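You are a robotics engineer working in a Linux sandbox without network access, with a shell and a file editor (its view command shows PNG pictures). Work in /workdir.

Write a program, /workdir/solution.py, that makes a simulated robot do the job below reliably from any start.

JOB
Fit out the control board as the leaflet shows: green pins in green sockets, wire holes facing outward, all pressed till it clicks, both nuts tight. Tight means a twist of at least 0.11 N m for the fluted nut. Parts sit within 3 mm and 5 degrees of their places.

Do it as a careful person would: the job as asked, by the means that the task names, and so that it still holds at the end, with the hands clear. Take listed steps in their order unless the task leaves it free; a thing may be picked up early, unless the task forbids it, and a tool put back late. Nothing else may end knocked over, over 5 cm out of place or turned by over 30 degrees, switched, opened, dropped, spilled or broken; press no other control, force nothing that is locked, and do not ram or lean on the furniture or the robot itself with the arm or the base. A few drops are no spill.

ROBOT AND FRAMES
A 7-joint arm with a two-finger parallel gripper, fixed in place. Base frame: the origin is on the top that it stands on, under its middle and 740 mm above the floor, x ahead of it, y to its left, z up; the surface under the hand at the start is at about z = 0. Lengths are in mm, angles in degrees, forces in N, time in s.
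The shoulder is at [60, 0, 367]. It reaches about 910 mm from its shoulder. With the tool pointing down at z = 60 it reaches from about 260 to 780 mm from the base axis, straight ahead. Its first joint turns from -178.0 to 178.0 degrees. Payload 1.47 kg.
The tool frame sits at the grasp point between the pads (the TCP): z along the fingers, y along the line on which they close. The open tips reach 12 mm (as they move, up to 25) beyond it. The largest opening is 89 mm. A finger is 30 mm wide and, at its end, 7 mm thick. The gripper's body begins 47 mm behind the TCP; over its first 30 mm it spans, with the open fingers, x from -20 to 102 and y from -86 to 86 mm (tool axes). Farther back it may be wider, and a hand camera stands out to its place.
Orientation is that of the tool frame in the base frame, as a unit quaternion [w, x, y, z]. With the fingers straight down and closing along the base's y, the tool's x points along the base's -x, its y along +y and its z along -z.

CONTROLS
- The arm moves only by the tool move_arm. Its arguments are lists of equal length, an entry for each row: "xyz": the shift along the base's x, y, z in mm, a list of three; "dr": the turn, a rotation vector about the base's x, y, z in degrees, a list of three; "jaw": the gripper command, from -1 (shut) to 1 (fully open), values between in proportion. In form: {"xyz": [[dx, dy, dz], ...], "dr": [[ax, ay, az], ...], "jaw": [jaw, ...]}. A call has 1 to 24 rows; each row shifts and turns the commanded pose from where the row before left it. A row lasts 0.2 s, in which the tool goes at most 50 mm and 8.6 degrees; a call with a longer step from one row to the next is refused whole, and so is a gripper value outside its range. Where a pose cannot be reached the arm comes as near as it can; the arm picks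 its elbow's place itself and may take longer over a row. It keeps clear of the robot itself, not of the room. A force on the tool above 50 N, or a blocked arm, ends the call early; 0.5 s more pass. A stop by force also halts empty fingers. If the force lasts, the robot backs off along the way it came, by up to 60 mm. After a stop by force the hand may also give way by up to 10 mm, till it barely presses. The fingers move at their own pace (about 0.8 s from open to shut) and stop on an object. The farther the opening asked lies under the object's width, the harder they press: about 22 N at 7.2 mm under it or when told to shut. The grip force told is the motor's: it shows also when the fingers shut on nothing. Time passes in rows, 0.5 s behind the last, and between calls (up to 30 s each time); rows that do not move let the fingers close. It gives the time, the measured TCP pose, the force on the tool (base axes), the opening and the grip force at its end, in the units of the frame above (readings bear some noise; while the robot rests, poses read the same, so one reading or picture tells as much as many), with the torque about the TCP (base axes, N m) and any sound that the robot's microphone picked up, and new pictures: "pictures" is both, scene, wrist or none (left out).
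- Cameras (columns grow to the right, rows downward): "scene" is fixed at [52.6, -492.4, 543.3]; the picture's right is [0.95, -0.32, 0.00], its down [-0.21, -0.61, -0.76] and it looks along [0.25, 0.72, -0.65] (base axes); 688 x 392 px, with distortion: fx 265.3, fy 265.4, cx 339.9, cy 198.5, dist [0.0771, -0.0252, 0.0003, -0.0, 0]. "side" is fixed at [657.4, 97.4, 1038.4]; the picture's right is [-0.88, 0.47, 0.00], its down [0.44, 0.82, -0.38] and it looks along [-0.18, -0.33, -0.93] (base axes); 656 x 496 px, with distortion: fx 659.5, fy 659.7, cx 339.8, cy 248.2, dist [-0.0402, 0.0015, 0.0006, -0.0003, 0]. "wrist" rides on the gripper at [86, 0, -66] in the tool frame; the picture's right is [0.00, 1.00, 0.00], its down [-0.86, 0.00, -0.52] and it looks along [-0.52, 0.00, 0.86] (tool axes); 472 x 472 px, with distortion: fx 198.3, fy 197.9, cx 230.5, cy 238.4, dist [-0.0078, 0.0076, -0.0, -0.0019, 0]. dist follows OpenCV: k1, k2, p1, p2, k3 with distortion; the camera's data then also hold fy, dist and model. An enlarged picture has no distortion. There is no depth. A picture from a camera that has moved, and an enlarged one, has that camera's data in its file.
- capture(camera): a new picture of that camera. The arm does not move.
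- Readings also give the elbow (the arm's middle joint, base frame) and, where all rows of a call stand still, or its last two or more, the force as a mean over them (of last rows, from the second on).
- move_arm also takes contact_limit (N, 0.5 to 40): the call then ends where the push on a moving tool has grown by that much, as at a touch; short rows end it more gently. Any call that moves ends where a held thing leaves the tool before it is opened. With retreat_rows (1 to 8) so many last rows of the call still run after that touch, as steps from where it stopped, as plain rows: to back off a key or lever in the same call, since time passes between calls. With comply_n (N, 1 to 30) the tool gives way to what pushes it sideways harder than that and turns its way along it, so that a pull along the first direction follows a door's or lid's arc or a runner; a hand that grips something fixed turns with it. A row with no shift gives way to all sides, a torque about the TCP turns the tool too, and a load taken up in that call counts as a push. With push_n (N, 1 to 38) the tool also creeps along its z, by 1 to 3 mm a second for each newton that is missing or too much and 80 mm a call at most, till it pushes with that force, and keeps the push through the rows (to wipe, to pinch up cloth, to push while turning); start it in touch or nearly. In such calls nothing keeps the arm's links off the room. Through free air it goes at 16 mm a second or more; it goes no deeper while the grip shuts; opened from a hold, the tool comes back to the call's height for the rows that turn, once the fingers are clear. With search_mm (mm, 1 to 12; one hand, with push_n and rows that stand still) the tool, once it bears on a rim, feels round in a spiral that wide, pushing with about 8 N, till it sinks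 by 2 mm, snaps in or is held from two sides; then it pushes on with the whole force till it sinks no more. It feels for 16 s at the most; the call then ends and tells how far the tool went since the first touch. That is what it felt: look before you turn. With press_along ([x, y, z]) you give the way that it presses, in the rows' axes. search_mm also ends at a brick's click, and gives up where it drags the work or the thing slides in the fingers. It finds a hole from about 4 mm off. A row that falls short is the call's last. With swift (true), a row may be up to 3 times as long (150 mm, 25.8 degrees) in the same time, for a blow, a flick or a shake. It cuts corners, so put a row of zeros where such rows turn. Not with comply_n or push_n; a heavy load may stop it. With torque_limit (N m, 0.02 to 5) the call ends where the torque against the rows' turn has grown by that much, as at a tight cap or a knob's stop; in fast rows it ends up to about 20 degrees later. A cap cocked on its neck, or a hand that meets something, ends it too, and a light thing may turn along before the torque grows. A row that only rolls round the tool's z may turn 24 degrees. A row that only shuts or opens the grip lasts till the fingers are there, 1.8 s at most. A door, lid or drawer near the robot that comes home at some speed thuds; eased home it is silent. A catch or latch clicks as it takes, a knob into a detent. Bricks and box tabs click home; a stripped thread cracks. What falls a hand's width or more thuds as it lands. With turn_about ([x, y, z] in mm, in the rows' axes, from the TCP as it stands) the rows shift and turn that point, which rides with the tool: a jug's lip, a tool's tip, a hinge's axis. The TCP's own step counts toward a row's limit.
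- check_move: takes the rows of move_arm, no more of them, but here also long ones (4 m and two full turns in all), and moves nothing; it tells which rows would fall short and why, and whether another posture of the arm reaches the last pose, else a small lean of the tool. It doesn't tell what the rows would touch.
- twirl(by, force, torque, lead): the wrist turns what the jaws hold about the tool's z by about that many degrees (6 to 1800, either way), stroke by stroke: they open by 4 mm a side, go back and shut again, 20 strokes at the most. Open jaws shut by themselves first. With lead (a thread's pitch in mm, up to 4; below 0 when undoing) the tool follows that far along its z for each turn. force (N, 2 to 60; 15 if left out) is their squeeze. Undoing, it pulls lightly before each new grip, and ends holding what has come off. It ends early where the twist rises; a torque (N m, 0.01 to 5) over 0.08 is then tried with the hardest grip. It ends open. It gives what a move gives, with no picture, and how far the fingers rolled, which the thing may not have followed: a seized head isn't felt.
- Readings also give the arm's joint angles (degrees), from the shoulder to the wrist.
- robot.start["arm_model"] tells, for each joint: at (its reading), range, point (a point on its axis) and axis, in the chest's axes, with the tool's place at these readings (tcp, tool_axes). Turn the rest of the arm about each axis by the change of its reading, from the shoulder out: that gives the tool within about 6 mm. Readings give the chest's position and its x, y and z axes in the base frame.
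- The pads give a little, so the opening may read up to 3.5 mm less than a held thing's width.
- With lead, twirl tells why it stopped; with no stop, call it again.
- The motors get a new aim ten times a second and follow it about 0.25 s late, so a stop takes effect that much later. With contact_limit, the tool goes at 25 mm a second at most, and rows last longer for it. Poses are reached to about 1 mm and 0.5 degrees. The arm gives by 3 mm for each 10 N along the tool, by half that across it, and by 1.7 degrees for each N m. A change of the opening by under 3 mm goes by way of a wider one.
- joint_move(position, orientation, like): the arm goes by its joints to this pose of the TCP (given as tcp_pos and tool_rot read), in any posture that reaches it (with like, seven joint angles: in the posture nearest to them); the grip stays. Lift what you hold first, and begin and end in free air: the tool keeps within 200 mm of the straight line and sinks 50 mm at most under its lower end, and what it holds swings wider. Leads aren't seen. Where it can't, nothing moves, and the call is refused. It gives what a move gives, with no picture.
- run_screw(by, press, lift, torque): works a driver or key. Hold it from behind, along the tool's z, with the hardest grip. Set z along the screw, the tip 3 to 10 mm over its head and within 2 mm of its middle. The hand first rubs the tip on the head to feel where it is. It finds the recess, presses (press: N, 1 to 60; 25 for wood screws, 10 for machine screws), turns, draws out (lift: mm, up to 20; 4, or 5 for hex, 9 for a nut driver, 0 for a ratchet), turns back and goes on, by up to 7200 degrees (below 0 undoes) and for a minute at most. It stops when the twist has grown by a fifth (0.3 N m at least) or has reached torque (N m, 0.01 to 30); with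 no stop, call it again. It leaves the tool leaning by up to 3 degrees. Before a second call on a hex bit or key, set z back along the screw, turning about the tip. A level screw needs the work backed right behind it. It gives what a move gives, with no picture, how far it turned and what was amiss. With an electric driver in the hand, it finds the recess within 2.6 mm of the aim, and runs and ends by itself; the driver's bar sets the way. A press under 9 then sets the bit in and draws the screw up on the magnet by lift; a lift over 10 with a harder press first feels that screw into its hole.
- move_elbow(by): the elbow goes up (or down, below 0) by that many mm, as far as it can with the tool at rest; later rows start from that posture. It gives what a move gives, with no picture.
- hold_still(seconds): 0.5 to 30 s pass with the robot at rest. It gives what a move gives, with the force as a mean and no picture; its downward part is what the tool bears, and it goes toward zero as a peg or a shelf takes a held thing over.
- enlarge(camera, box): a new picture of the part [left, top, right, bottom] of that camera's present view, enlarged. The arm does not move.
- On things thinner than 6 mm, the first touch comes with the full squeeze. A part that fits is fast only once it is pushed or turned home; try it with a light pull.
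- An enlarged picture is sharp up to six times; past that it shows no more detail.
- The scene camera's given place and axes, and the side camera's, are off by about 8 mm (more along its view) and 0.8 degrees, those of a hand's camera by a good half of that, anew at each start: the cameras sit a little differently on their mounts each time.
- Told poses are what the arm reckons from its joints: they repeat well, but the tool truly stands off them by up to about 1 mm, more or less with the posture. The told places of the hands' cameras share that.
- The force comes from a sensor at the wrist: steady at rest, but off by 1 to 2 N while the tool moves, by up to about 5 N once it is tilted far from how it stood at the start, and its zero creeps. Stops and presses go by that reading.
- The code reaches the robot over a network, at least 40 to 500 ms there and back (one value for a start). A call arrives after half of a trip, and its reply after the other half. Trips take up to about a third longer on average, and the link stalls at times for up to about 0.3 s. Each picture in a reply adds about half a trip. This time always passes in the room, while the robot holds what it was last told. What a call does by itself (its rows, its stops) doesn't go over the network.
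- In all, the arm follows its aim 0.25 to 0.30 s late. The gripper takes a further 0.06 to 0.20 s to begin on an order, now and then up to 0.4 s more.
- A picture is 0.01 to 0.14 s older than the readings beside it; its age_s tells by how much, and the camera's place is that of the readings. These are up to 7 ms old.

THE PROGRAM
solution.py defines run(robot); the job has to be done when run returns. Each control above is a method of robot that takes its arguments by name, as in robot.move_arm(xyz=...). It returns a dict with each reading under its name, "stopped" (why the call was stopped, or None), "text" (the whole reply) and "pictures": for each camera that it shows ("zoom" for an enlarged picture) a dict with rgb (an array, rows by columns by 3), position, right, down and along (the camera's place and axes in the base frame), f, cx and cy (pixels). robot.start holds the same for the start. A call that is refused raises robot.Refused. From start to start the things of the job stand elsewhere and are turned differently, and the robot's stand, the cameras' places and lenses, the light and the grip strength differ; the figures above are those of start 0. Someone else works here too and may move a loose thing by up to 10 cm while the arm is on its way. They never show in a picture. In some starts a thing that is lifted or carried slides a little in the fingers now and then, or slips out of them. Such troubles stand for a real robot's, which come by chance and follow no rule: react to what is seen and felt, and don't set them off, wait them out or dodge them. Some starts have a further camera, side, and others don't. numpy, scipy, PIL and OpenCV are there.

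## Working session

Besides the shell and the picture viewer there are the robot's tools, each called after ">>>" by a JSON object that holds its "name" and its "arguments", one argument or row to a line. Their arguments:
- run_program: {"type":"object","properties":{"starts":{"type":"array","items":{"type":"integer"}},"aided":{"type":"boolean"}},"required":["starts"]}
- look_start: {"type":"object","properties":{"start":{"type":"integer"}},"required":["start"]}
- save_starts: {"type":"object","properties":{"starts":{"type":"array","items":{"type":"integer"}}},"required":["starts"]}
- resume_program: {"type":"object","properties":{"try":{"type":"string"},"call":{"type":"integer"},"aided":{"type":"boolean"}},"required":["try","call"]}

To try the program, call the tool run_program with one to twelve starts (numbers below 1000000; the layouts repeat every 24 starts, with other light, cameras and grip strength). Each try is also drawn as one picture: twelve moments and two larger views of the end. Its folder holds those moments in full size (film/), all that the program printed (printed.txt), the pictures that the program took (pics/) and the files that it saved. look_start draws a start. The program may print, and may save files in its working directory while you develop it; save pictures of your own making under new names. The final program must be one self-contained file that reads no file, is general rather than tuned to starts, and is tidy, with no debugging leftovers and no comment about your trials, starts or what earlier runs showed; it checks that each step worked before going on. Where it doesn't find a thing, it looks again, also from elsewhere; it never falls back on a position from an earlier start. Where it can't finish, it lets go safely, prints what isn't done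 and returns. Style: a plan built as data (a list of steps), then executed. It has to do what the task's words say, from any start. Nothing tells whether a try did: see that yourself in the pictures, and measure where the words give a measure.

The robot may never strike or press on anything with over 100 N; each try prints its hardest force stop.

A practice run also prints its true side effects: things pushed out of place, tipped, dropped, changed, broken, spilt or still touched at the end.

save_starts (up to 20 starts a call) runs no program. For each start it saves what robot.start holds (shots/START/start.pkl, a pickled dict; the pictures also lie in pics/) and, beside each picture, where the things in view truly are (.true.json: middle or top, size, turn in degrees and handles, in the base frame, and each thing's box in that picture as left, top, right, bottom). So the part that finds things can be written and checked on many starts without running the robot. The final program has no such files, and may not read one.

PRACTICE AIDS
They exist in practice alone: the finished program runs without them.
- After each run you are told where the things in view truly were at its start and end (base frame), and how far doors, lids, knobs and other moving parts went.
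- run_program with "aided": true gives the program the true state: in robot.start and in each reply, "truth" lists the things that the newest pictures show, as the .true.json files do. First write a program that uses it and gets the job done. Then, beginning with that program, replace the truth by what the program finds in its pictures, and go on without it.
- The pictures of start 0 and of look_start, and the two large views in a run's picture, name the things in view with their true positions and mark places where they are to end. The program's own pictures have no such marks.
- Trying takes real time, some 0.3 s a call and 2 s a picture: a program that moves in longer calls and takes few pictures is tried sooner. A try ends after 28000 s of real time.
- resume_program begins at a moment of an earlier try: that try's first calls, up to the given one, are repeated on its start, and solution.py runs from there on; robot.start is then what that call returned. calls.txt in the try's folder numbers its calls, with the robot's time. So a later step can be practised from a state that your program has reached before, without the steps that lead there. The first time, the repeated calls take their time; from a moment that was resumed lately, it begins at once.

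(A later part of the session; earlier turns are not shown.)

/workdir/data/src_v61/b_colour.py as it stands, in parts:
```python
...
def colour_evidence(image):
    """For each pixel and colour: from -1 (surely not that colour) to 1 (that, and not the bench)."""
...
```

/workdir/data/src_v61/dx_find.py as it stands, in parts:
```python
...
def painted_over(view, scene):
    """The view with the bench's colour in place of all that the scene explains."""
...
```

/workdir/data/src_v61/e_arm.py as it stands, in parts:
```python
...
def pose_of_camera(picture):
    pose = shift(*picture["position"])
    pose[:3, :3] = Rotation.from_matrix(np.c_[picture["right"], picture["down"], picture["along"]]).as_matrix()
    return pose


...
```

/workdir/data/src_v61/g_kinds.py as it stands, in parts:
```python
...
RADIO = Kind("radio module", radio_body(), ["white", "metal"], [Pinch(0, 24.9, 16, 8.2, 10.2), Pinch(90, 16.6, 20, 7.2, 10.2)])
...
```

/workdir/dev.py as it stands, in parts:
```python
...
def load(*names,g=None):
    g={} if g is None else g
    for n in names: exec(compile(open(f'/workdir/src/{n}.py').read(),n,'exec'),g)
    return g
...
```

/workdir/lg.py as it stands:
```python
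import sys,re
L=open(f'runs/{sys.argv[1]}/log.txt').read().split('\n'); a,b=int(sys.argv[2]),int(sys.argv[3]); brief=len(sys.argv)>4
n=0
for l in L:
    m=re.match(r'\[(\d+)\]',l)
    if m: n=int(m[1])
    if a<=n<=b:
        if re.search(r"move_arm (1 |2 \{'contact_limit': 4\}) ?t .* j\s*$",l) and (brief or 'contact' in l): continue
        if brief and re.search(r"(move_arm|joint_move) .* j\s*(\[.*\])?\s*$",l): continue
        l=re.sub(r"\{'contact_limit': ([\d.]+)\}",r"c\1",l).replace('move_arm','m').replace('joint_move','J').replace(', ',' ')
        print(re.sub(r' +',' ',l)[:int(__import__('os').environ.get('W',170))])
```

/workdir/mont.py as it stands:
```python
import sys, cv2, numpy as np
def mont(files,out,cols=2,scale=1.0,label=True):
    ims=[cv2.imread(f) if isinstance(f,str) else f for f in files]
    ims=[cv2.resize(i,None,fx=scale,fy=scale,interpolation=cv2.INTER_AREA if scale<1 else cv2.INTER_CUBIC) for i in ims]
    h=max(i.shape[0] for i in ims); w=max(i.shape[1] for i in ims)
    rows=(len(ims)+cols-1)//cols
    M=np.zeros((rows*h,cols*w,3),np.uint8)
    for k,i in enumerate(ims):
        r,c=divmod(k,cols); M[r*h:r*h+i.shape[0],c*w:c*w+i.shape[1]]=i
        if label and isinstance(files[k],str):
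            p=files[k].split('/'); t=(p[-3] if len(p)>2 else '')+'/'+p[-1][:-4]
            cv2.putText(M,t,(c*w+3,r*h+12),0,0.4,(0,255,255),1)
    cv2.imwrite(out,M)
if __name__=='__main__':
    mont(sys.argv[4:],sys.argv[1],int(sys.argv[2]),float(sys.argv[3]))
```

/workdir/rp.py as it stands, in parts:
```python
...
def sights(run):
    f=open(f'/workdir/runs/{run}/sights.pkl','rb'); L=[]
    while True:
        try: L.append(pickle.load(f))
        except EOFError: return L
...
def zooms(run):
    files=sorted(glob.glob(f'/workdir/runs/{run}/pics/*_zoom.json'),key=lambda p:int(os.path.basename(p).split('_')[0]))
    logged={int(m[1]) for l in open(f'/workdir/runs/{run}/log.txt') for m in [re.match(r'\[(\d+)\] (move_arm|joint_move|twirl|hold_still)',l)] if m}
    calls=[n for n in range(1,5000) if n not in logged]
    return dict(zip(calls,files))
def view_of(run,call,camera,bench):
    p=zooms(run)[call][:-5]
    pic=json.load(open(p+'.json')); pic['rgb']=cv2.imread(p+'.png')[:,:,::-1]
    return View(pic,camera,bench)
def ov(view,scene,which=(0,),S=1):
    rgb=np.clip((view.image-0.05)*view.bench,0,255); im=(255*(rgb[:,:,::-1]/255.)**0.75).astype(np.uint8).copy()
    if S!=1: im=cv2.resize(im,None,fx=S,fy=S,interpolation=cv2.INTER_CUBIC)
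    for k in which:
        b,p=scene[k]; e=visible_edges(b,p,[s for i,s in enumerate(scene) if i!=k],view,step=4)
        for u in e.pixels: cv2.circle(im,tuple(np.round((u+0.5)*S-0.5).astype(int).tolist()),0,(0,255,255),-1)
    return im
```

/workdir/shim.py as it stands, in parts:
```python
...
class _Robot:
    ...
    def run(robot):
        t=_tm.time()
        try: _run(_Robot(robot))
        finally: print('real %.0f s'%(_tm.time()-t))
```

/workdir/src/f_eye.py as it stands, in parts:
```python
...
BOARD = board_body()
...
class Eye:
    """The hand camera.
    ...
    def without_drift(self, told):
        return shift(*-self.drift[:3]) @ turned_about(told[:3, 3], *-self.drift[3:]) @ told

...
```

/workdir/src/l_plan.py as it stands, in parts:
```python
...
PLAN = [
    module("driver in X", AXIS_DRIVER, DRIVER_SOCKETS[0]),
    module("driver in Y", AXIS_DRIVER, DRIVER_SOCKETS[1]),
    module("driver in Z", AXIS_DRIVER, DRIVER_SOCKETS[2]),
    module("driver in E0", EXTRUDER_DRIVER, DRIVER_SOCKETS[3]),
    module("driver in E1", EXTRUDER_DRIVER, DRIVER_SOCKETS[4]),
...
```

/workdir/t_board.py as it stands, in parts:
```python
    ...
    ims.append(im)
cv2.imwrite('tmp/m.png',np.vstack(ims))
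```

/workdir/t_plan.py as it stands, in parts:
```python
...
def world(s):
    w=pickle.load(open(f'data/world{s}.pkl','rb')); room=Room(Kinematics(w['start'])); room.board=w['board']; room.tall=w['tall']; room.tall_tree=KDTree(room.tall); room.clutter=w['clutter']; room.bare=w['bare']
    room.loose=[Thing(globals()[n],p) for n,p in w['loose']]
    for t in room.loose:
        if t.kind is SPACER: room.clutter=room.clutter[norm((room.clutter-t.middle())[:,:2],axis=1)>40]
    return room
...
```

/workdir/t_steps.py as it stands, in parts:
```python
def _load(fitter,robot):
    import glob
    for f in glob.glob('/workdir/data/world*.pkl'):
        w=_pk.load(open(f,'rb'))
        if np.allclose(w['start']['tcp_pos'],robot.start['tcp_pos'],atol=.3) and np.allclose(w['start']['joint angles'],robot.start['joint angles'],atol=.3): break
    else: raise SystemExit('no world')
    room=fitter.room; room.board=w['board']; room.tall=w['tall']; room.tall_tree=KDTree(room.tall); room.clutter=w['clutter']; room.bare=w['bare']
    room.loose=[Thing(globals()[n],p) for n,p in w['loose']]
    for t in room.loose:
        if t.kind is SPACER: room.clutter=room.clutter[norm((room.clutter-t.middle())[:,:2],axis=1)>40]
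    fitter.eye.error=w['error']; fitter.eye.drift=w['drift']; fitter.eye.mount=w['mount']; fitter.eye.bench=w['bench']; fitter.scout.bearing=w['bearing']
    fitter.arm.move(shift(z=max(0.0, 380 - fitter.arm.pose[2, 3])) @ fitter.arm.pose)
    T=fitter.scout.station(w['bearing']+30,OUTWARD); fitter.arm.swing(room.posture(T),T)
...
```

View /workdir/runs/030_start29/film.png

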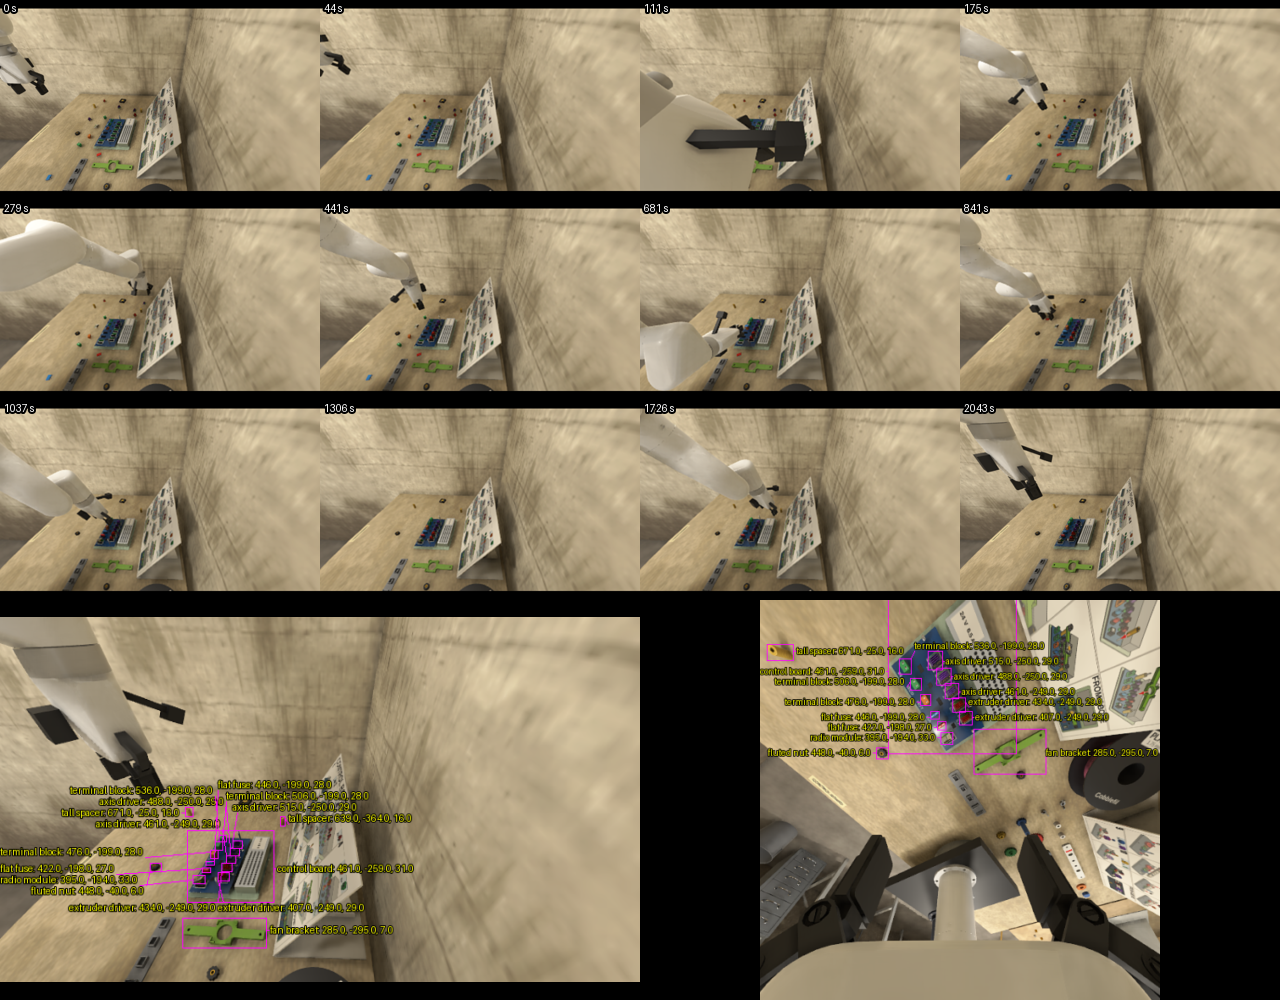

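```bash
cd /workdir && W=210 python3 lg.py 030_start29 690 790 b | head -120
```

```text
[690] sight RED_FUSE d [-0.05 -0.24 -0.07] [0.11 0.23 0.02] q 0.73 a 0.85
[690] -- gap_seen 0.3 TRUE flat fuse d [-0.15 0.29 -0.7 ] yaw -1.0 tilt 1 2s
[690] -- attempt DONE fuse in 10A 97s
[690] -- standing_in False 0s
[690] -- choose radio module: at [ 498.37 -119.95 7.21] lean 0/0 w 16.6 cost 0.7 0s
[694] sight RADIO d [ 0.3 -0.41 0. ] [-0. -0. -0.17] q 0.85 a 0.35
[694] search RADIO 1 at [ 498.68 -120.36 7.2 ] yaw -88 tilt 0 q 0.85 a 0.35 0.4s
[694] sight RADIO d [ 0.31 0.01 -0.59] [-0.09 -0.57 -0.02] q 0.85 a 0.34
[694] -- look_again flip q 0.85/0.54 a 0.35/-0.27 yaw -88 TRUE radio module d [ 0.33 0.36 -0.21] yaw -88.0 tilt 0 1s
[696] sight RADIO d [-0.05 0.03 -0. ] [-0. -0. -0.04] q 0.86 a 0.11
[696] -- look_again flip q 0.86/0.55 a 0.11/-0.49 yaw -88 TRUE radio module d [ 0.38 0.33 -0.21] yaw -88.0 tilt 0 1s
[702] sight RADIO d [-0.34 -0.12 -0. ] [-0. 0.03 0.07] q 0.72 a -0.13
[702] -- close_on vs plan [ 0.18 -0.11 0.33 0. 0.04 -0.07] marks 392 z 0.5 TRUE radio module d [ 0.7 0.84 -0.21] yaw -88.0 tilt 0 3s
[707] slide [ 0.01 0. -0.13] pitch 0.0 gain 0.052 n 392 0.0s
[707] -- check_hold TRUE radio module d [-0.1 0.54 -0.41] yaw 179.0 tilt 0 1s
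[708] sight BOARD d [-0.31 0.04 0. ] [ 0. 0.03 -0.03] q 0.66 a 0.74
[709] !! check_hold TROUBLE the radio module has slipped out of the fingers
[709] !! line_up TROUBLE the radio module has slipped out of the fingers
[709] !! attempt TROUBLE the radio module has slipped out of the fingers
[710] m 6 c8 t 1009.7 [392.0 -197.8 67.1] F [-0.1 -0.6 0.0] w 8.0 0.0 j stopped in row 2: the held thing left the tool 
[714] sight BOARD d [ 0.2 -0.14 -0.06] [-0.05 -0.01 -0. ] q 0.79 a 0.67
[718] -- leads radio module [array([ 511. -249. 47.]) array([ 481. -210. 22.]) array([ 411. -236. 22.]) array([ 506. -183. 22.])] 1s
[722] search RADIO 6 at [ 515.39 -258.31 11.53] yaw -114 tilt 70 q 0.13 a 0.04 1.5s
[722] askew RADIO at [ 499.14 -226.04 27.85] tilt 66 q 0.05 a 0.16 11.0s TRUE axis driver d [-11.14 -23.96 1.15] yaw 179.0 tilt 0
[722] -- examine False TRUE axis driver d [ 4.11 -1.29 -17.76] yaw 179.0 tilt 0 15s
[726] search RADIO 6 at [ 479.25 -206. 8.8 ] yaw -30 tilt 90 q 0.26 a 0.11 1.3s
[726] askew RADIO at [ 497.19 -204.81 46.69] tilt 54 q 0.09 a 0.10 10.8s TRUE terminal block d [ 8.81 5.81 -18.69] yaw 179.0 tilt 0
[726] -- examine False TRUE terminal block d [-5.28 11.41 5.97] yaw 179.0 tilt 0 17s
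[730] search RADIO 6 at [ 417.18 -253.17 8.8 ] yaw -22 tilt 90 q 0.09 a 0.28 1.6s
[730] askew RADIO at [ 420.15 -252.69 37.82] tilt 94 q 0.23 a 0.04 12.4s TRUE extruder driver d [-13.15 3.69 -8.82] yaw 179.0 tilt 0
[730] -- examine False TRUE extruder driver d [ -4.18 -13.47 7.23] yaw 179.0 tilt 0 18s
[734] search RADIO 6 at [ 502.94 -189. 11.53] yaw 94 tilt 70 q 0.07 a -0.58 1.5s
[734] askew RADIO at [ 512.29 -179.39 30. ] tilt 97 q 0.11 a -0.27 10.5s TRUE terminal block d [ -6.29 -19.61 -2. ] yaw 179.0 tilt 0
[734] -- examine False TRUE terminal block d [ 0.13 -15.89 5.95] yaw 179.0 tilt 0 17s
[738] -- leads radio module [array([ 482. -244. 34.]) array([ 517. -259. 35.]) array([ 449. -304. 42.]) array([ 448. -314. 42.])] 1s
[742] search RADIO 6 at [ 486.57 -256.85 11.53] yaw -133 tilt 70 q 0.14 a -0.09 1.6s
[742] askew RADIO at [ 475.11 -249.51 39.73] tilt 98 q 0.32 a -0.39 12.5s TRUE axis driver d [ 12.89 -0.49 -10.73] yaw 179.0 tilt 0
[742] -- examine False TRUE axis driver d [ 5.92 -6.02 -5.31] yaw 179.0 tilt 0 16s
[746] search RADIO 6 at [ 511.43 -257.43 11.54] yaw -117 tilt 70 q 0.14 a 0.16 1.5s
[746] askew RADIO at [ 520.33 -277.69 28.5 ] tilt 47 q 0.12 a -0.55 10.7s TRUE axis driver d [-5.33 27.69 0.5 ] yaw 179.0 tilt 0
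[746] -- examine False TRUE axis driver d [-1.96 9.25 -5.58] yaw 179.0 tilt 0 18s
[750] search RADIO 6 at [ 443.71 -293.72 7.2 ] yaw -79 tilt 0 q 0.17 a -0.49 1.1s
[750] askew RADIO at [ 454.74 -291.21 46.69] tilt 53 q 0.12 a 0.21 9.9s TRUE control board d [ 6.26 32.21 -15.69] yaw 179.0 tilt 0
[750] -- examine False TRUE control board d [ 11.55 44.54 -10.82] yaw 179.0 tilt 0 15s
[753] -- leads radio module [array([ 436. -323. 42.]) array([ 436. -334. 42.]) array([ 436. -313. 42.]) array([ 439. -303. 42.])] 1s
[757] search RADIO 6 at [ 431.85 -313.23 7.2 ] yaw -90 tilt 0 q 0.00 a -1.00 0.9s
[757] askew RADIO at [ 441.4 -341.66 48.21] tilt 49 q 0.06 a 0.08 10.0s TRUE control board d [ 19.6 82.66 -17.21] yaw 179.0 tilt 0
[757] -- examine False TRUE control board d [ 24.8 64.49 -11.09] yaw 179.0 tilt 0 13s
[760] -- leads radio module [array([ 489. -239. 36.]) array([ 465. -239. 36.]) array([ 440. -237. 31.]) array([ 414. -236. 28.])] 1s
[764] search RADIO 6 at [ 473.16 -254.37 8.8 ] yaw 77 tilt 90 q 0.31 a 0.29 1.4s
[764] askew RADIO at [ 458.66 -222.02 30.91] tilt 101 q 0.04 a -0.24 10.3s TRUE flat fuse d [-12.66 23.02 -2.91] yaw -1.0 tilt 0
[764] -- examine False TRUE axis driver d [-3.63 -9.86 -6.52] yaw 179.0 tilt 0 14s
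[768] search RADIO 6 at [ 446.11 -258.04 8.8 ] yaw 76 tilt 90 q 0.24 a 0.37 1.4s
[768] askew RADIO at [ 445.43 -254.54 36.44] tilt 85 q 0.18 a -0.32 12.4s TRUE extruder driver d [-11.43 5.54 -7.44] yaw 179.0 tilt 0
[768] -- examine False TRUE extruder driver d [ -6.38 -12.34 -2.03] yaw 179.0 tilt 0 18s
[771] -- leads radio module [array([ -9. -101. 4.]) array([ 43. -238. 5.]) array([ 451. -260. 35.]) array([ -12. -335. 5.])] 1s
[771] -- examine False TRUE fan bracket d [ 293.82 -194.48 2.71] yaw -92.0 tilt 0 0s
[775] search RADIO 6 at [ 58.98 -241.56 11.53] yaw -9 tilt 70 q 0.05 a -0.13 1.0s
[775] -- examine False TRUE fan bracket d [241.71 -56.89 2.11] yaw -92.0 tilt 0 3s
[779] search RADIO 6 at [ 444.59 -246.09 8.8 ] yaw -10 tilt 90 q 0.27 a 0.37 1.4s
[779] askew RADIO at [ 450.66 -277. 28.46] tilt 47 q 0.10 a -0.32 10.3s TRUE control board d [10.34 18. 2.54] yaw 179.0 tilt 0
[779] -- examine False TRUE control board d [ 9.65 1.43 -4.16] yaw 179.0 tilt 0 14s
[785] search RADIO 6 at [ -0.88 -333.99 11.53] yaw -26 tilt 70 q 0.15 a -0.13 1.2s
[785] -- examine False TRUE fan bracket d [297.33 40.31 1.93] yaw -92.0 tilt 0 8s
[788] -- leads radio module [array([ 518. -238. 33.]) array([ 494. -238. 30.]) array([ 467. -236. 30.]) array([ 466. -301. 42.])] 1s
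```

```bash
cd /workdir && W=210 python3 lg.py 030_start29 305 312; W=210 python3 lg.py 030_start29 553 690 b | grep -v "sight\|slide" | head -70; ls runs/030_start29 | grep -v "^v0[0-6]\|^s0" | tr '\n' ' '
```

```text
[305] m 4 t 363.9 [434.9 -249.4 144.4] F [0.1 -0.3 0.4] w 21.3 0.1 j 
[306] sight BOARD d [ 0.16 -0.12 0. ] [-0.02 -0.02 -0.04] q 0.78 a 0.83
[307] sight EXTRUDER_DRIVER d [ 0.31 0.07 -0.08] [ 0.05 -0.8 0.4 ] q 0.82 a 0.70
[307] -- gap_seen 0.2 flip q 0.79/0.73 a 0.70/0.33 TRUE extruder driver d [-0.46 0.83 -0.34] yaw 179.0 tilt 0 2s
[307] -- attempt DONE driver in E0 31s
[307] -- standing_in False 0s
[307] -- choose driver in E1: at [741.46 -64.48 11.48] lean 0/0 w 13.9 cost 0.4 0s
[307] NO WAY from [-30.2 14.6 -3.4 132.7 1.2 33. 146.6] to [ -5.34 56.99 -0.06 63.95 -0.04 58.99 -133.85]
[308] m 22 c8 t 376.9 [435.4 -249.9 245.7] F [-0.7 -0.5 0.0] w 21.3 0.1 j 
[308] NO WAY from [-29.2 2.5 -4.4 128.2 0. 49.4 147.4] to [ -5.34 56.99 -0.06 63.95 -0.04 58.99 -133.85]
[308] !! attempt TROUBLE no clear way was found
[309] J t 387.1 [485.4 -259.7 256.3] F [-0.7 -0.5 0.1] w 21.3 0.0 j [-29 2 -2 132 0 31 0] 
[310] m 1 t 387.9 [485.4 -259.8 256.3] F [-0.5 -0.6 -0.1] w 21.3 0.1 j 
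[311] m 1 t 389.5 [485.4 -259.8 256.2] F [-0.7 -0.6 0.1] w 88.9 0.1 j 
[312] sight BOARD d [-0.29 0.16 0.01] [-0.06 -0. -0.02] q 0.78 a 0.71
[312] -- recover 5s
[312] -- standing_in False 0s
[312] -- choose driver in E1: at [741.46 -64.48 11.48] lean 0/0 w 13.9 cost 0.8 0s
[553] -- gap_seen 0.2 TRUE flat fuse d [-0.28 -0.26 0.28] yaw -1.0 tilt 2 2s
[553] -- attempt DONE fuse in 15A 74s
[553] -- standing_in False 0s
[553] -- choose fuse in 10A: at [ 332.91 -212.65 2.99] lean 0/0 w 18.8 cost 0.9 STAGE 0s
[557] search RED_FUSE 1 at [ 332.59 -212.92 3.01] yaw 92 tilt 90 q 0.68 a 0.80 0.2s
[557] -- look_again TRUE flat fuse d [-0.58 -0.08 0.01] yaw 26.0 tilt 90 1s
[559] -- look_again TRUE flat fuse d [-0.08 0.25 0.01] yaw 26.0 tilt 90 1s
[561] m 8 c2.5 t 762.0 [335.4 -211.6 25.3] F [-0.4 -0.8 0.8] w 25.9 0.0 j stopped in row 8: TOUCH 
[564] -- close_on vs plan [-0.35 0.08 -0.55 -0. 0.05 0.13] marks 154 z 2.8 TRUE flat fuse d [0.13 0.38 0.15] yaw -92.0 tilt 90 6s
[570] -- check_hold TRUE flat fuse d [ 0.02 1.05 -0.37] yaw 104.0 tilt 90 1s
[572] m 4 c4 t 780.4 [534.7 -201.1 71.1] F [-0.1 -0.8 0.2] w 10.5 0.1 j stopped in row 4: the held thing left the tool 
[572] !! set_down TROUBLE the hand was stopped: stopped in row 4: the held thing left the tool; the commanded pose is now the measured one
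[572] !! attempt TROUBLE the hand was stopped: stopped in row 4: the held thing left the tool; the commanded pose is now the measured one
[582] -- leads red fuse [array([ 538. -197. 45.]) array([ 486. -203. 30.])] 1s
[586] search RED_FUSE 3 at [ 531.46 -192.94 3. ] yaw 29 tilt 90 q 0.00 a -1.00 0.2s
[586] askew RED_FUSE at [ 540.51 -196.48 42.52] tilt 91 q 0.89 a 0.91 4.3s TRUE flat fuse d [ 0.49 0.48 -0.52] yaw -78.0 tilt 90
[586] -- examine True TRUE flat fuse d [ 3.29 0.7 -3.48] yaw -78.0 tilt 90 7s
[586] -- seek red fuse True 9s
[586] -- recover 14s
[586] -- standing_in False 0s
[586] -- choose fuse in 10A: at [ 540.51 -196.48 42.52] lean 0/None w 19.0 cost -3.4 ROUGH 2s
[591] search RED_FUSE 1 at [ 540.54 -196.62 42.54] yaw -48 tilt 90 q 0.87 a 0.90 0.2s
[591] -- look_again TRUE flat fuse d [ 0.37 0.6 -0.68] yaw -78.0 tilt 90 1s
[593] -- look_again TRUE flat fuse d [ 0.29 0.49 -0.71] yaw -78.0 tilt 90 1s
[597] -- close_on vs plan [ 0.55 -0.23 0.18 0. 0.13 0.01] marks 143 z 42.4 TRUE flat fuse d [ 0.17 0.07 -0.74] yaw -121.0 tilt 90 3s
[604] m 24 c2.5 t 839.5 [564.3 -35.3 25.1] F [-0.3 -1.0 0.4] w 18.9 16.7 j stopped in row 24: TOUCH 
[607] -- lay_aside 10s
[611] -- leads red fuse [array([558. -35. 6.])] 1s
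[615] search RED_FUSE 3 at [560.28 -34.99 2.94] yaw 167 tilt 90 q 0.85 a 0.91 0.4s
[615] -- examine True TRUE flat fuse d [ 2.12 0.92 -2.74] yaw 176.0 tilt 90 3s
[615] -- seek red fuse True 5s
[615] -- choose fuse in 10A: at [560.28 -34.99 2.94] lean 0/0 w 18.8 cost 0.7 STAGE 0s
[619] search RED_FUSE 1 at [560.14 -35.22 2.99] yaw 165 tilt 90 q 0.84 a 0.76 0.2s
[619] -- look_again TRUE flat fuse d [-0.17 1.22 0.06] yaw 176.0 tilt 90 1s
[621] -- look_again TRUE flat fuse d [-0.04 1.08 0.06] yaw 176.0 tilt 90 1s
[624] m 8 c2.5 t 867.9 [556.6 -34.6 25.0] F [-0.6 -0.9 0.7] w 25.5 0.0 j stopped in row 8: TOUCH 
[627] -- close_on vs plan [-0.39 0.03 -0.35 0. -0.25 0.02] marks 155 z 2.6 TRUE flat fuse d [-0.95 1.17 0.45] yaw 68.0 tilt 90 4s
[633] -- check_hold TRUE flat fuse d [-0.23 0.37 -0.18] yaw 115.0 tilt 90 1s
[636] m 14 c2.5 t 891.8 [505.5 -199.7 63.7] F [-0.1 -0.9 0.6] w 18.9 16.7 j stopped in row 12: TOUCH 
[640] search RED_FUSE 1 at [ 509.54 -199.74 42.62] yaw -150 tilt 90 q 0.89 a 0.77 0.2s
[640] -- look_again TRUE flat fuse d [ 0.45 0.74 -0.59] yaw 173.0 tilt 90 1s
[640] -- set_down 14s
[640] -- choose fuse in 10A: at [ 509.55 -199.74 42.59] lean 60/30 w 18.8 cost 3.9 0s
[645] search RED_FUSE 1 at [ 508.8 -199.8 42.67] yaw -166 tilt 90 q 0.89 a 0.81 0.2s
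[645] -- look_again TRUE flat fuse d [ 1.15 0.8 -0.58] yaw 173.0 tilt 90 1s
[647] -- look_again TRUE flat fuse d [ 1.32 0.7 -0.58] yaw 173.0 tilt 90 1s
[651] -- close_on vs plan [-0.34 0.07 0.42 -0.03 0.21 0.02] marks 73 z 42.6 TRUE flat fuse d [ 1.05 1.23 -0.58] yaw -95.0 tilt 90 2s
[656] J REFUSED it found no way there; nothing moved
[657] J REFUSED it found no way there; nothing moved
[664] -- check_hold TRUE flat fuse d [1.05 0.05 0.1 ] yaw 0.0 tilt 0 1s
[667] -- check_hold TRUE flat fuse d [ 0.88 0.24 -0.25] yaw -1.0 tilt 0 1s
[670] -- line_up home 50.4 8s
[671] m 19 c4 t 943.3 [409.7 -198.5 55.7] F [0.3 -0.7 0.8] w 18.9 17.7 j stopped in row 7: TOUCH 
[673] -- check_hold TRUE flat fuse d [ 0.77 0.74 -0.27] yaw -1.0 tilt 0 1s
[676] -- check_hold TRUE flat fuse d [ 0.85 0.59 -0.48] yaw -1.0 tilt 0 1s
[686] m 22 c14 t 969.5 [423.4 -198.5 61.2] F [-0.6 -0.6 1.5] w 0.0 16.1 j stopped in row 21: TOUCH {'heard': 'snap'} 
[690] -- gap_seen 0.3 TRUE flat fuse d [-0.15 0.29 -0.7 ] yaw -1.0 tilt 1 2s
[690] -- attempt DONE fuse in 10A 97s
[690] -- standing_in False 0s
[690] -- choose radio module: at [ 498.37 -119.95 7.21] lean 0/0 w 16.6 cost 0.7 0s
a0586.pkl a0722.pkl a0726.pkl a0730.pkl a0734.pkl a0742.pkl a0746.pkl a0750.pkl a0757.pkl a0764.pkl a0768.pkl a0779.pkl a0792.pkl a0796.pkl a0806.pkl a0810.pkl a0857.pkl a0861.pkl a0865.pkl a0873.pkl a0877.pkl a0884.pkl a0888.pkl a0898.pkl a0902.pkl a0909.pkl a0924.pkl a0941.pkl a0969.pkl a0973.pkl a1004.pkl a1008.pkl a1016.pkl a1020.pkl a1027.pkl a1040.pkl a1044.pkl a1048.pkl a1055.pkl a1062.pkl a1069.pkl a1073.pkl a1077.pkl a1081.pkl a1105.pkl a1113.pkl a1127.pkl calls.txt film film.png log.txt noway307.pkl noway308.pkl pics printed.txt sights.pkl solution.py v0702_RADIO.jpg v0707_slide.jpg v0708_BOARD.jpg v0714_BOARD.jpg v0722_a_RADIO.jpg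 v0722_s_RADIO.jpg v0726_a_RADIO.jpg v0726_s_RADIO.jpg v0730_a_RADIO.jpg v0730_s_RADIO.jpg v0734_a_RADIO.jpg v0734_s_RADIO.jpg v0742_a_RADIO.jpg v0742_s_RADIO.jpg v0746_a_RADIO.jpg v0746_s_RADIO.jpg v0750_a_RADIO.jpg v0750_s_RADIO.jpg v0757_a_RADIO.jpg v0757_s_RADIO.jpg v0764_a_RADIO.jpg v0764_s_RADIO.jpg v0768_a_RADIO.jpg v0768_s_RADIO.jpg v0775_s_RADIO.jpg v0779_a_RADIO.jpg v0779_s_RADIO.jpg v0785_s_RADIO.jpg v0792_a_RADIO.jpg v0792_s_RADIO.jpg v0796_a_RADIO.jpg v0796_s_RADIO.jpg v0806_a_RADIO.jpg v0806_s_RADIO.jpg v0810_a_RADIO.jpg v0810_s_RADIO.jpg v0814_s_RADIO.jpg v0818_s_RADIO.jpg v0827_s_RADIO.jpg v0833_s_RADIO.jpg v0839_s_RADIO.jpg v0853_s_RADIO.jpg v0857_a_RADIO.jpg v0857_s_RADIO.jpg v0861_a_RADIO.jpg v0861_s_RADIO.jpg v0865_a_RADIO.jpg v0865_s_RADIO.jpg v0873_a_RADIO.jpg v0873_s_RADIO.jpg v0877_a_RADIO.jpg v0877_s_RADIO.jpg v0884_a_RADIO.jpg v0884_s_RADIO.jpg v0888_a_RADIO.jpg v0888_s_RADIO.jpg v0898_a_RADIO.jpg v0898_s_RADIO.jpg v0902_a_RADIO.jpg v0902_s_RADIO.jpg v0909_a_RADIO.jpg v0909_s_RADIO.jpg v0916_s_RADIO.jpg v0920_s_RADIO.jpg v0924_a_RADIO.jpg v0924_s_RADIO.jpg v0928_s_RADIO.jpg v0935_s_RADIO.jpg v0941_a_RADIO.jpg v0941_s_RADIO.jpg v0945_s_RADIO.jpg v0951_s_RADIO.jpg v0958_s_RADIO.jpg v0962_s_RADIO.jpg v0969_a_RADIO.jpg v0969_s_RADIO.jpg v0973_a_RADIO.jpg v0973_s_RADIO.jpg v0980_s_RADIO.jpg v0984_s_RADIO.jpg v0988_s_RADIO.jpg v0992_s_RADIO.jpg v1000_s_RADIO.jpg v1004_a_RADIO.jpg v1004_s_RADIO.jpg v1008_a_RADIO.jpg v1008_s_RADIO.jpg v1016_a_RADIO.jpg v1016_s_RADIO.jpg v1020_a_RADIO.jpg v1020_s_RADIO.jpg v1027_a_RADIO.jpg v1027_s_RADIO.jpg v1034_s_RADIO.jpg v1040_a_RADIO.jpg v1040_s_RADIO.jpg v1044_a_RADIO.jpg v1044_s_RADIO.jpg v1048_a_RADIO.jpg v1048_s_RADIO.jpg v1055_a_RADIO.jpg v1055_s_RADIO.jpg v1062_a_RADIO.jpg v1062_s_RADIO.jpg v1069_a_RADIO.jpg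 v1069_s_RADIO.jpg v1073_a_RADIO.jpg v1073_s_RADIO.jpg v1077_a_RADIO.jpg v1077_s_RADIO.jpg v1081_a_RADIO.jpg v1081_s_RADIO.jpg v1088_s_RADIO.jpg v1092_s_RADIO.jpg v1096_s_RADIO.jpg v1105_a_RADIO.jpg v1105_s_RADIO.jpg v1109_s_RADIO.jpg v1113_a_RADIO.jpg v1113_s_RADIO.jpg v1123_s_RADIO.jpg v1127_a_RADIO.jpg v1127_s_RADIO.jpg v1131_s_RADIO.jpg v1135_s_RADIO.jpg world.pkl 
```

```bash
cd /workdir && cat rp.py; ls runs/030_start29/pics | wc -l; python3 - <<'EOF'
from rp import *
Z=zooms('030_start29')
print([Z[k] for k in (718,738,708)])
import subprocess
subprocess.run(['python3','mont.py','tmp/m.png','3','0.8']+[Z[k].replace('.json','.png') if os.path.exists(Z[k].replace('.json','.png')) else Z[k].replace('.json','.jpg') for k in (708,718,738)])
EOF
```

```text
"""replay helpers"""
import pickle,json,glob,os,re,numpy as np,cv2
from mont import mont
for _f in sorted(os.listdir('/workdir/src')):
    if _f.endswith('.py'): exec(compile(open('/workdir/src/'+_f).read(),_f,'exec'))
np.set_printoptions(suppress=True,linewidth=200,precision=2)
KINDS={k:v for k,v in list(globals().items()) if isinstance(v,Kind)}
def sights(run):
    f=open(f'/workdir/runs/{run}/sights.pkl','rb'); L=[]
    while True:
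        try: L.append(pickle.load(f))
        except EOFError: return L
@cache
def zooms(run):
    files=sorted(glob.glob(f'/workdir/runs/{run}/pics/*_zoom.json'),key=lambda p:int(os.path.basename(p).split('_')[0]))
    logged={int(m[1]) for l in open(f'/workdir/runs/{run}/log.txt') for m in [re.match(r'\[(\d+)\] (move_arm|joint_move|twirl|hold_still)',l)] if m}
    calls=[n for n in range(1,5000) if n not in logged]
    return dict(zip(calls,files))
def view_of(run,call,camera,bench):
    p=zooms(run)[call][:-5]
    pic=json.load(open(p+'.json')); pic['rgb']=cv2.imread(p+'.png')[:,:,::-1]
    return View(pic,camera,bench)
def ov(view,scene,which=(0,),S=1):
    rgb=np.clip((view.image-0.05)*view.bench,0,255); im=(255*(rgb[:,:,::-1]/255.)**0.75).astype(np.uint8).copy()
    if S!=1: im=cv2.resize(im,None,fx=S,fy=S,interpolation=cv2.INTER_CUBIC)
    for k in which:
        b,p=scene[k]; e=visible_edges(b,p,[s for i,s in enumerate(scene) if i!=k],view,step=4)
        for u in e.pixels: cv2.circle(im,tuple(np.round((u+0.5)*S-0.5).astype(int).tolist()),0,(0,255,255),-1)
    return im
688
['/workdir/runs/030_start29/pics/775_zoom.json', '/workdir/runs/030_start29/pics/796_zoom.json', '/workdir/runs/030_start29/pics/765_zoom.json']
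```

View /workdir/tmp/m.png

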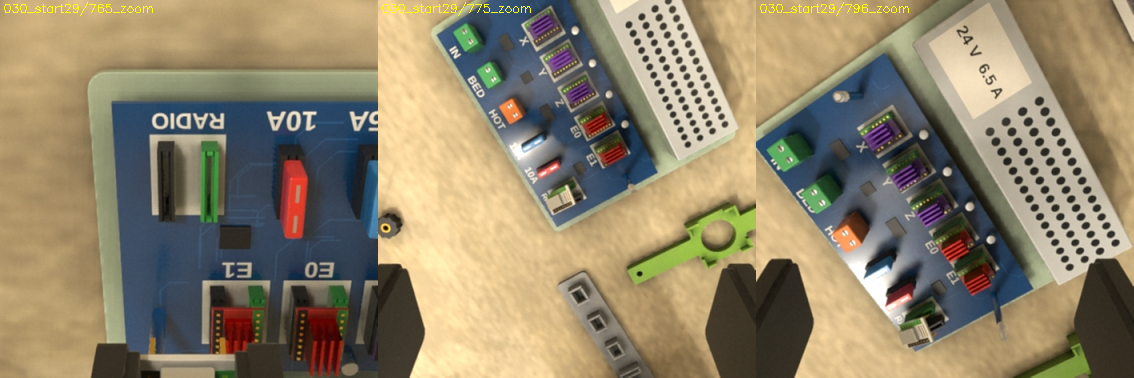

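```bash
cd /workdir && cat t_x.py; cat steps.txt; cat src/b_colour.py; grep -c . runs/030_start29/calls.txt; sed -n '745,750p' runs/030_start29/calls.txt | cut -c1-200; grep -n "heard" runs/030_start29/log.txt | grep -v "'snap'" | cut -c1-200; grep -h "left the tool" runs/0[23]*/log.txt | grep -v TROUBLE | cut -c1-170
```

```text
def run(robot):
    robot=_Robot(robot); f=Fitter(robot); _load(f,robot); arm=f.arm; t=_tm.time()
    cfg=eval(open('/workdir/steps.txt').read()); key=int(round(robot.start['tcp_pos'][0])); steps,drops=cfg.get(key,cfg[None]); drops=list(drops)
    rng=np.random.default_rng(key+cfg.get('seed',0)); pick=Hand.pick_up
    def pick_drop(s,thing,carry):
        ok=pick(s,thing,carry); k=PLAN.index(s.still_to_do([PLAN[i] for i in steps])[0])
        if ok and k in drops:
            drops.remove(k); p=apply(s.room.board,[rng.uniform(-65,65),rng.uniform(-65,45),95])
            T=shift(*p)@turn(z=heading(p-arm.kinematics.foot)+180)@turn(y=15)@TOOL_DOWN
            s.scout.travel(T); w=s.hold.width; arm.grip(w+25); arm.grip(w-SQUEEZE); log('DROPPED',thing.kind.name,'at',p)
        return ok
    Hand.pick_up=pick_drop
    try: f.work_through([PLAN[k] for k in steps])
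    except (Trouble,Defeat) as e: print('NOT DONE',e)
    f.withdraw(); print('real %.0f'%(_tm.time()-t))
{None:[(0,[1]),(0,[3]),(3,[1,5]),(14,[1,2])], 437:[(10,[3]),(10,[1,5]),(16,[1,2]),(8,[1]),(11,[1])]}
# ---------------------------------------------------------------- colours
# Each colour as it shows beside a bench top of BENCH, and how far its lightness, depth and hue vary.

BENCH = np.array([150.0, 131.0, 104.0])
COLOURS = {
    "bench": ((138, 119, 91), 0.30, 0.07, 0.03), "black": ((42, 39, 37), 0.50, 0.12, 0.06),
    "green": ((58, 112, 60), 0.42, 0.12, 0.13), "red": ((140, 36, 28), 0.55, 0.35, 0.13),
    "purple": ((52, 30, 72), 0.45, 0.30, 0.09), "orange": ((170, 92, 50), 0.38, 0.15, 0.06),
    "blue": ((55, 115, 175), 0.30, 0.12, 0.05), "pcb": ((41, 60, 95), 0.40, 0.22, 0.06),
    "white": ((170, 162, 156), 0.22, 0.05, 0.025), "metal": ((140, 135, 134), 0.45, 0.06, 0.025),
    "yellow": ((150, 116, 54), 0.42, 0.13, 0.04), "lime": ((105, 132, 62), 0.30, 0.10, 0.06),
    "mint": ((105, 110, 96), 0.45, 0.06, 0.04),
}
COLOUR_NAMES = list(COLOURS)
COLOUR_MEANS = np.log([rgb / BENCH + 0.05 for rgb, *_ in COLOURS.values()])


def colour_evidence(image):
    """For each pixel and colour: from -1 (surely not that colour) to 1 (that, and not the bench)."""
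    grey, logs, odds = np.ones(3) / np.sqrt(3), np.log(image), []
    for mean, (_, lightness, depth, hue) in zip(COLOUR_MEANS, COLOURS.values()):
        tint = (mean - mean.mean()) / norm(mean - mean.mean())
        scaled = (logs - mean) @ np.array([grey / np.sqrt(3) / lightness, tint / depth, np.cross(grey, tint) / hue]).T
        odds.append((1 + (scaled ** 2).sum(-1) / 6) ** -4.5 / (lightness * depth * hue))
    odds = np.stack(odds, -1)
    otherwise = 0.7 * odds[..., :1] + 0.3 * odds.mean(-1, keepdims=True) + 0.1
    return np.clip(np.log(odds / otherwise) / 3.5, -1, 1).astype(np.float32)


1134
745 1121.4 s enlarge
746 1134.1 s joint_move
747 1134.9 s move_arm
748 1135.0 s enlarge
749 1137.6 s joint_move
750 1138.5 s move_arm
[342] joint_move   t 485.4 [559.6, -37.0, 120.0] F [0.4, 0.3, -0.1] w 4.0 0.0 j [ -1  25  -4 121   3  34 156] DEV 156 the held thing left the tool  
[303] joint_move   t 504.5 [485.2, -169.2, 138.0] F [0.3, -0.6, -0.5] w 10.9 0.0 j [-20  16  -1 132   1  32  83] DEV 74 the held thing left the tool {'heard': 'thud'} 
[356] joint_move   t 582.6 [261.4, -149.1, 80.0] F [-0.2, -0.8, -0.8] w 10.4 0.1 j [-79   6  32 164  46  25  -2] the held thing left the tool  
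[455] move_arm 6 {'contact_limit': 8} t 927.1 [505.3, -280.6, 56.3] F [-0.2, 0.0, 0.6] w 9.7 0.6 j  stopped in row 3: the held thing left the tool {'heard': 'pop'} 
[1510] joint_move   t 2550.2 [333.6, 626.4, 134.9] F [0.5, 0.4, -0.3] w 6.0 0.0 j [ 74  52  -6  73 -12  51 -97] DEV 246 the held thing left the tool  
[1656] joint_move   t 2799.5 [184.2, 454.0, 152.9] F [3.5, 0.8, 0.5] w 12.8 0.1 j [ 73  16   2 128  -1  36  65] DEV 35 the held thing left the tool {'heard': 'thud'} 
[215] joint_move   t 201.2 [541.9, -179.0, 136.6] F [-0.6, -0.7, -0.1] w 6.7 0.1 j [-19  25  -1 118   0  37  52] DEV 98 the held thing left the tool  
[572] move_arm 4 {'contact_limit': 4} t 780.4 [534.7, -201.1, 71.1] F [-0.1, -0.8, 0.2] w 10.5 0.1 j  stopped in row 4: the held thing left the tool  
[710] move_arm 6 {'contact_limit': 8} t 1009.7 [392.0, -197.8, 67.1] F [-0.1, -0.6, 0.0] w 8.0 0.0 j  stopped in row 2: the held thing left the tool  
```

```bash
cd /workdir && for s in 26 28 32 29; do cp runs/030_start$s/world.pkl data/w7_$s.pkl; done; sed -i "s#/workdir/data/world\*.pkl#/workdir/data/w7_*.pkl#" shim.py t_steps.py; grep -n "w7_" shim.py t_steps.py; cat > tmp/a.py <<'EOF'
import sys; sys.path.insert(0,'/workdir')
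from rp import *
run='030_start29'; w=pickle.load(open(f'runs/{run}/world.pkl','rb'))
S=[s for s in sights(run) if s['name']=='BOARD' and s['call']==714][-1]; B=S['pose']
eye=Eye.__new__(Eye); eye.drift=w['drift']
scene=[(BOARD,B)]+[(s.kind.body,B@s.seat) for s in PLAN[:10]]
ims=[]
for call in (718,738,760,788):
    told=pose_of_camera(json.load(open(zooms(run)[call]))); view=view_of(run,call,eye.without_drift(told)@w['error'],w['bench'])
    ev=colour_evidence(painted_over(view,scene).image)[...,RADIO.colours].max(-1)>0.3
    im=ov(view,scene,()); im2=ov(painted_over(view,scene),scene,()); im2[ev]=(255,0,255)
    ims.append(np.vstack([im,im2]))
cv2.imwrite('tmp/m.png',np.hstack(ims))
EOF
python3 tmp/a.py
```

```text
t_steps.py:3:    for f in glob.glob('/workdir/data/w7_*.pkl'):
```

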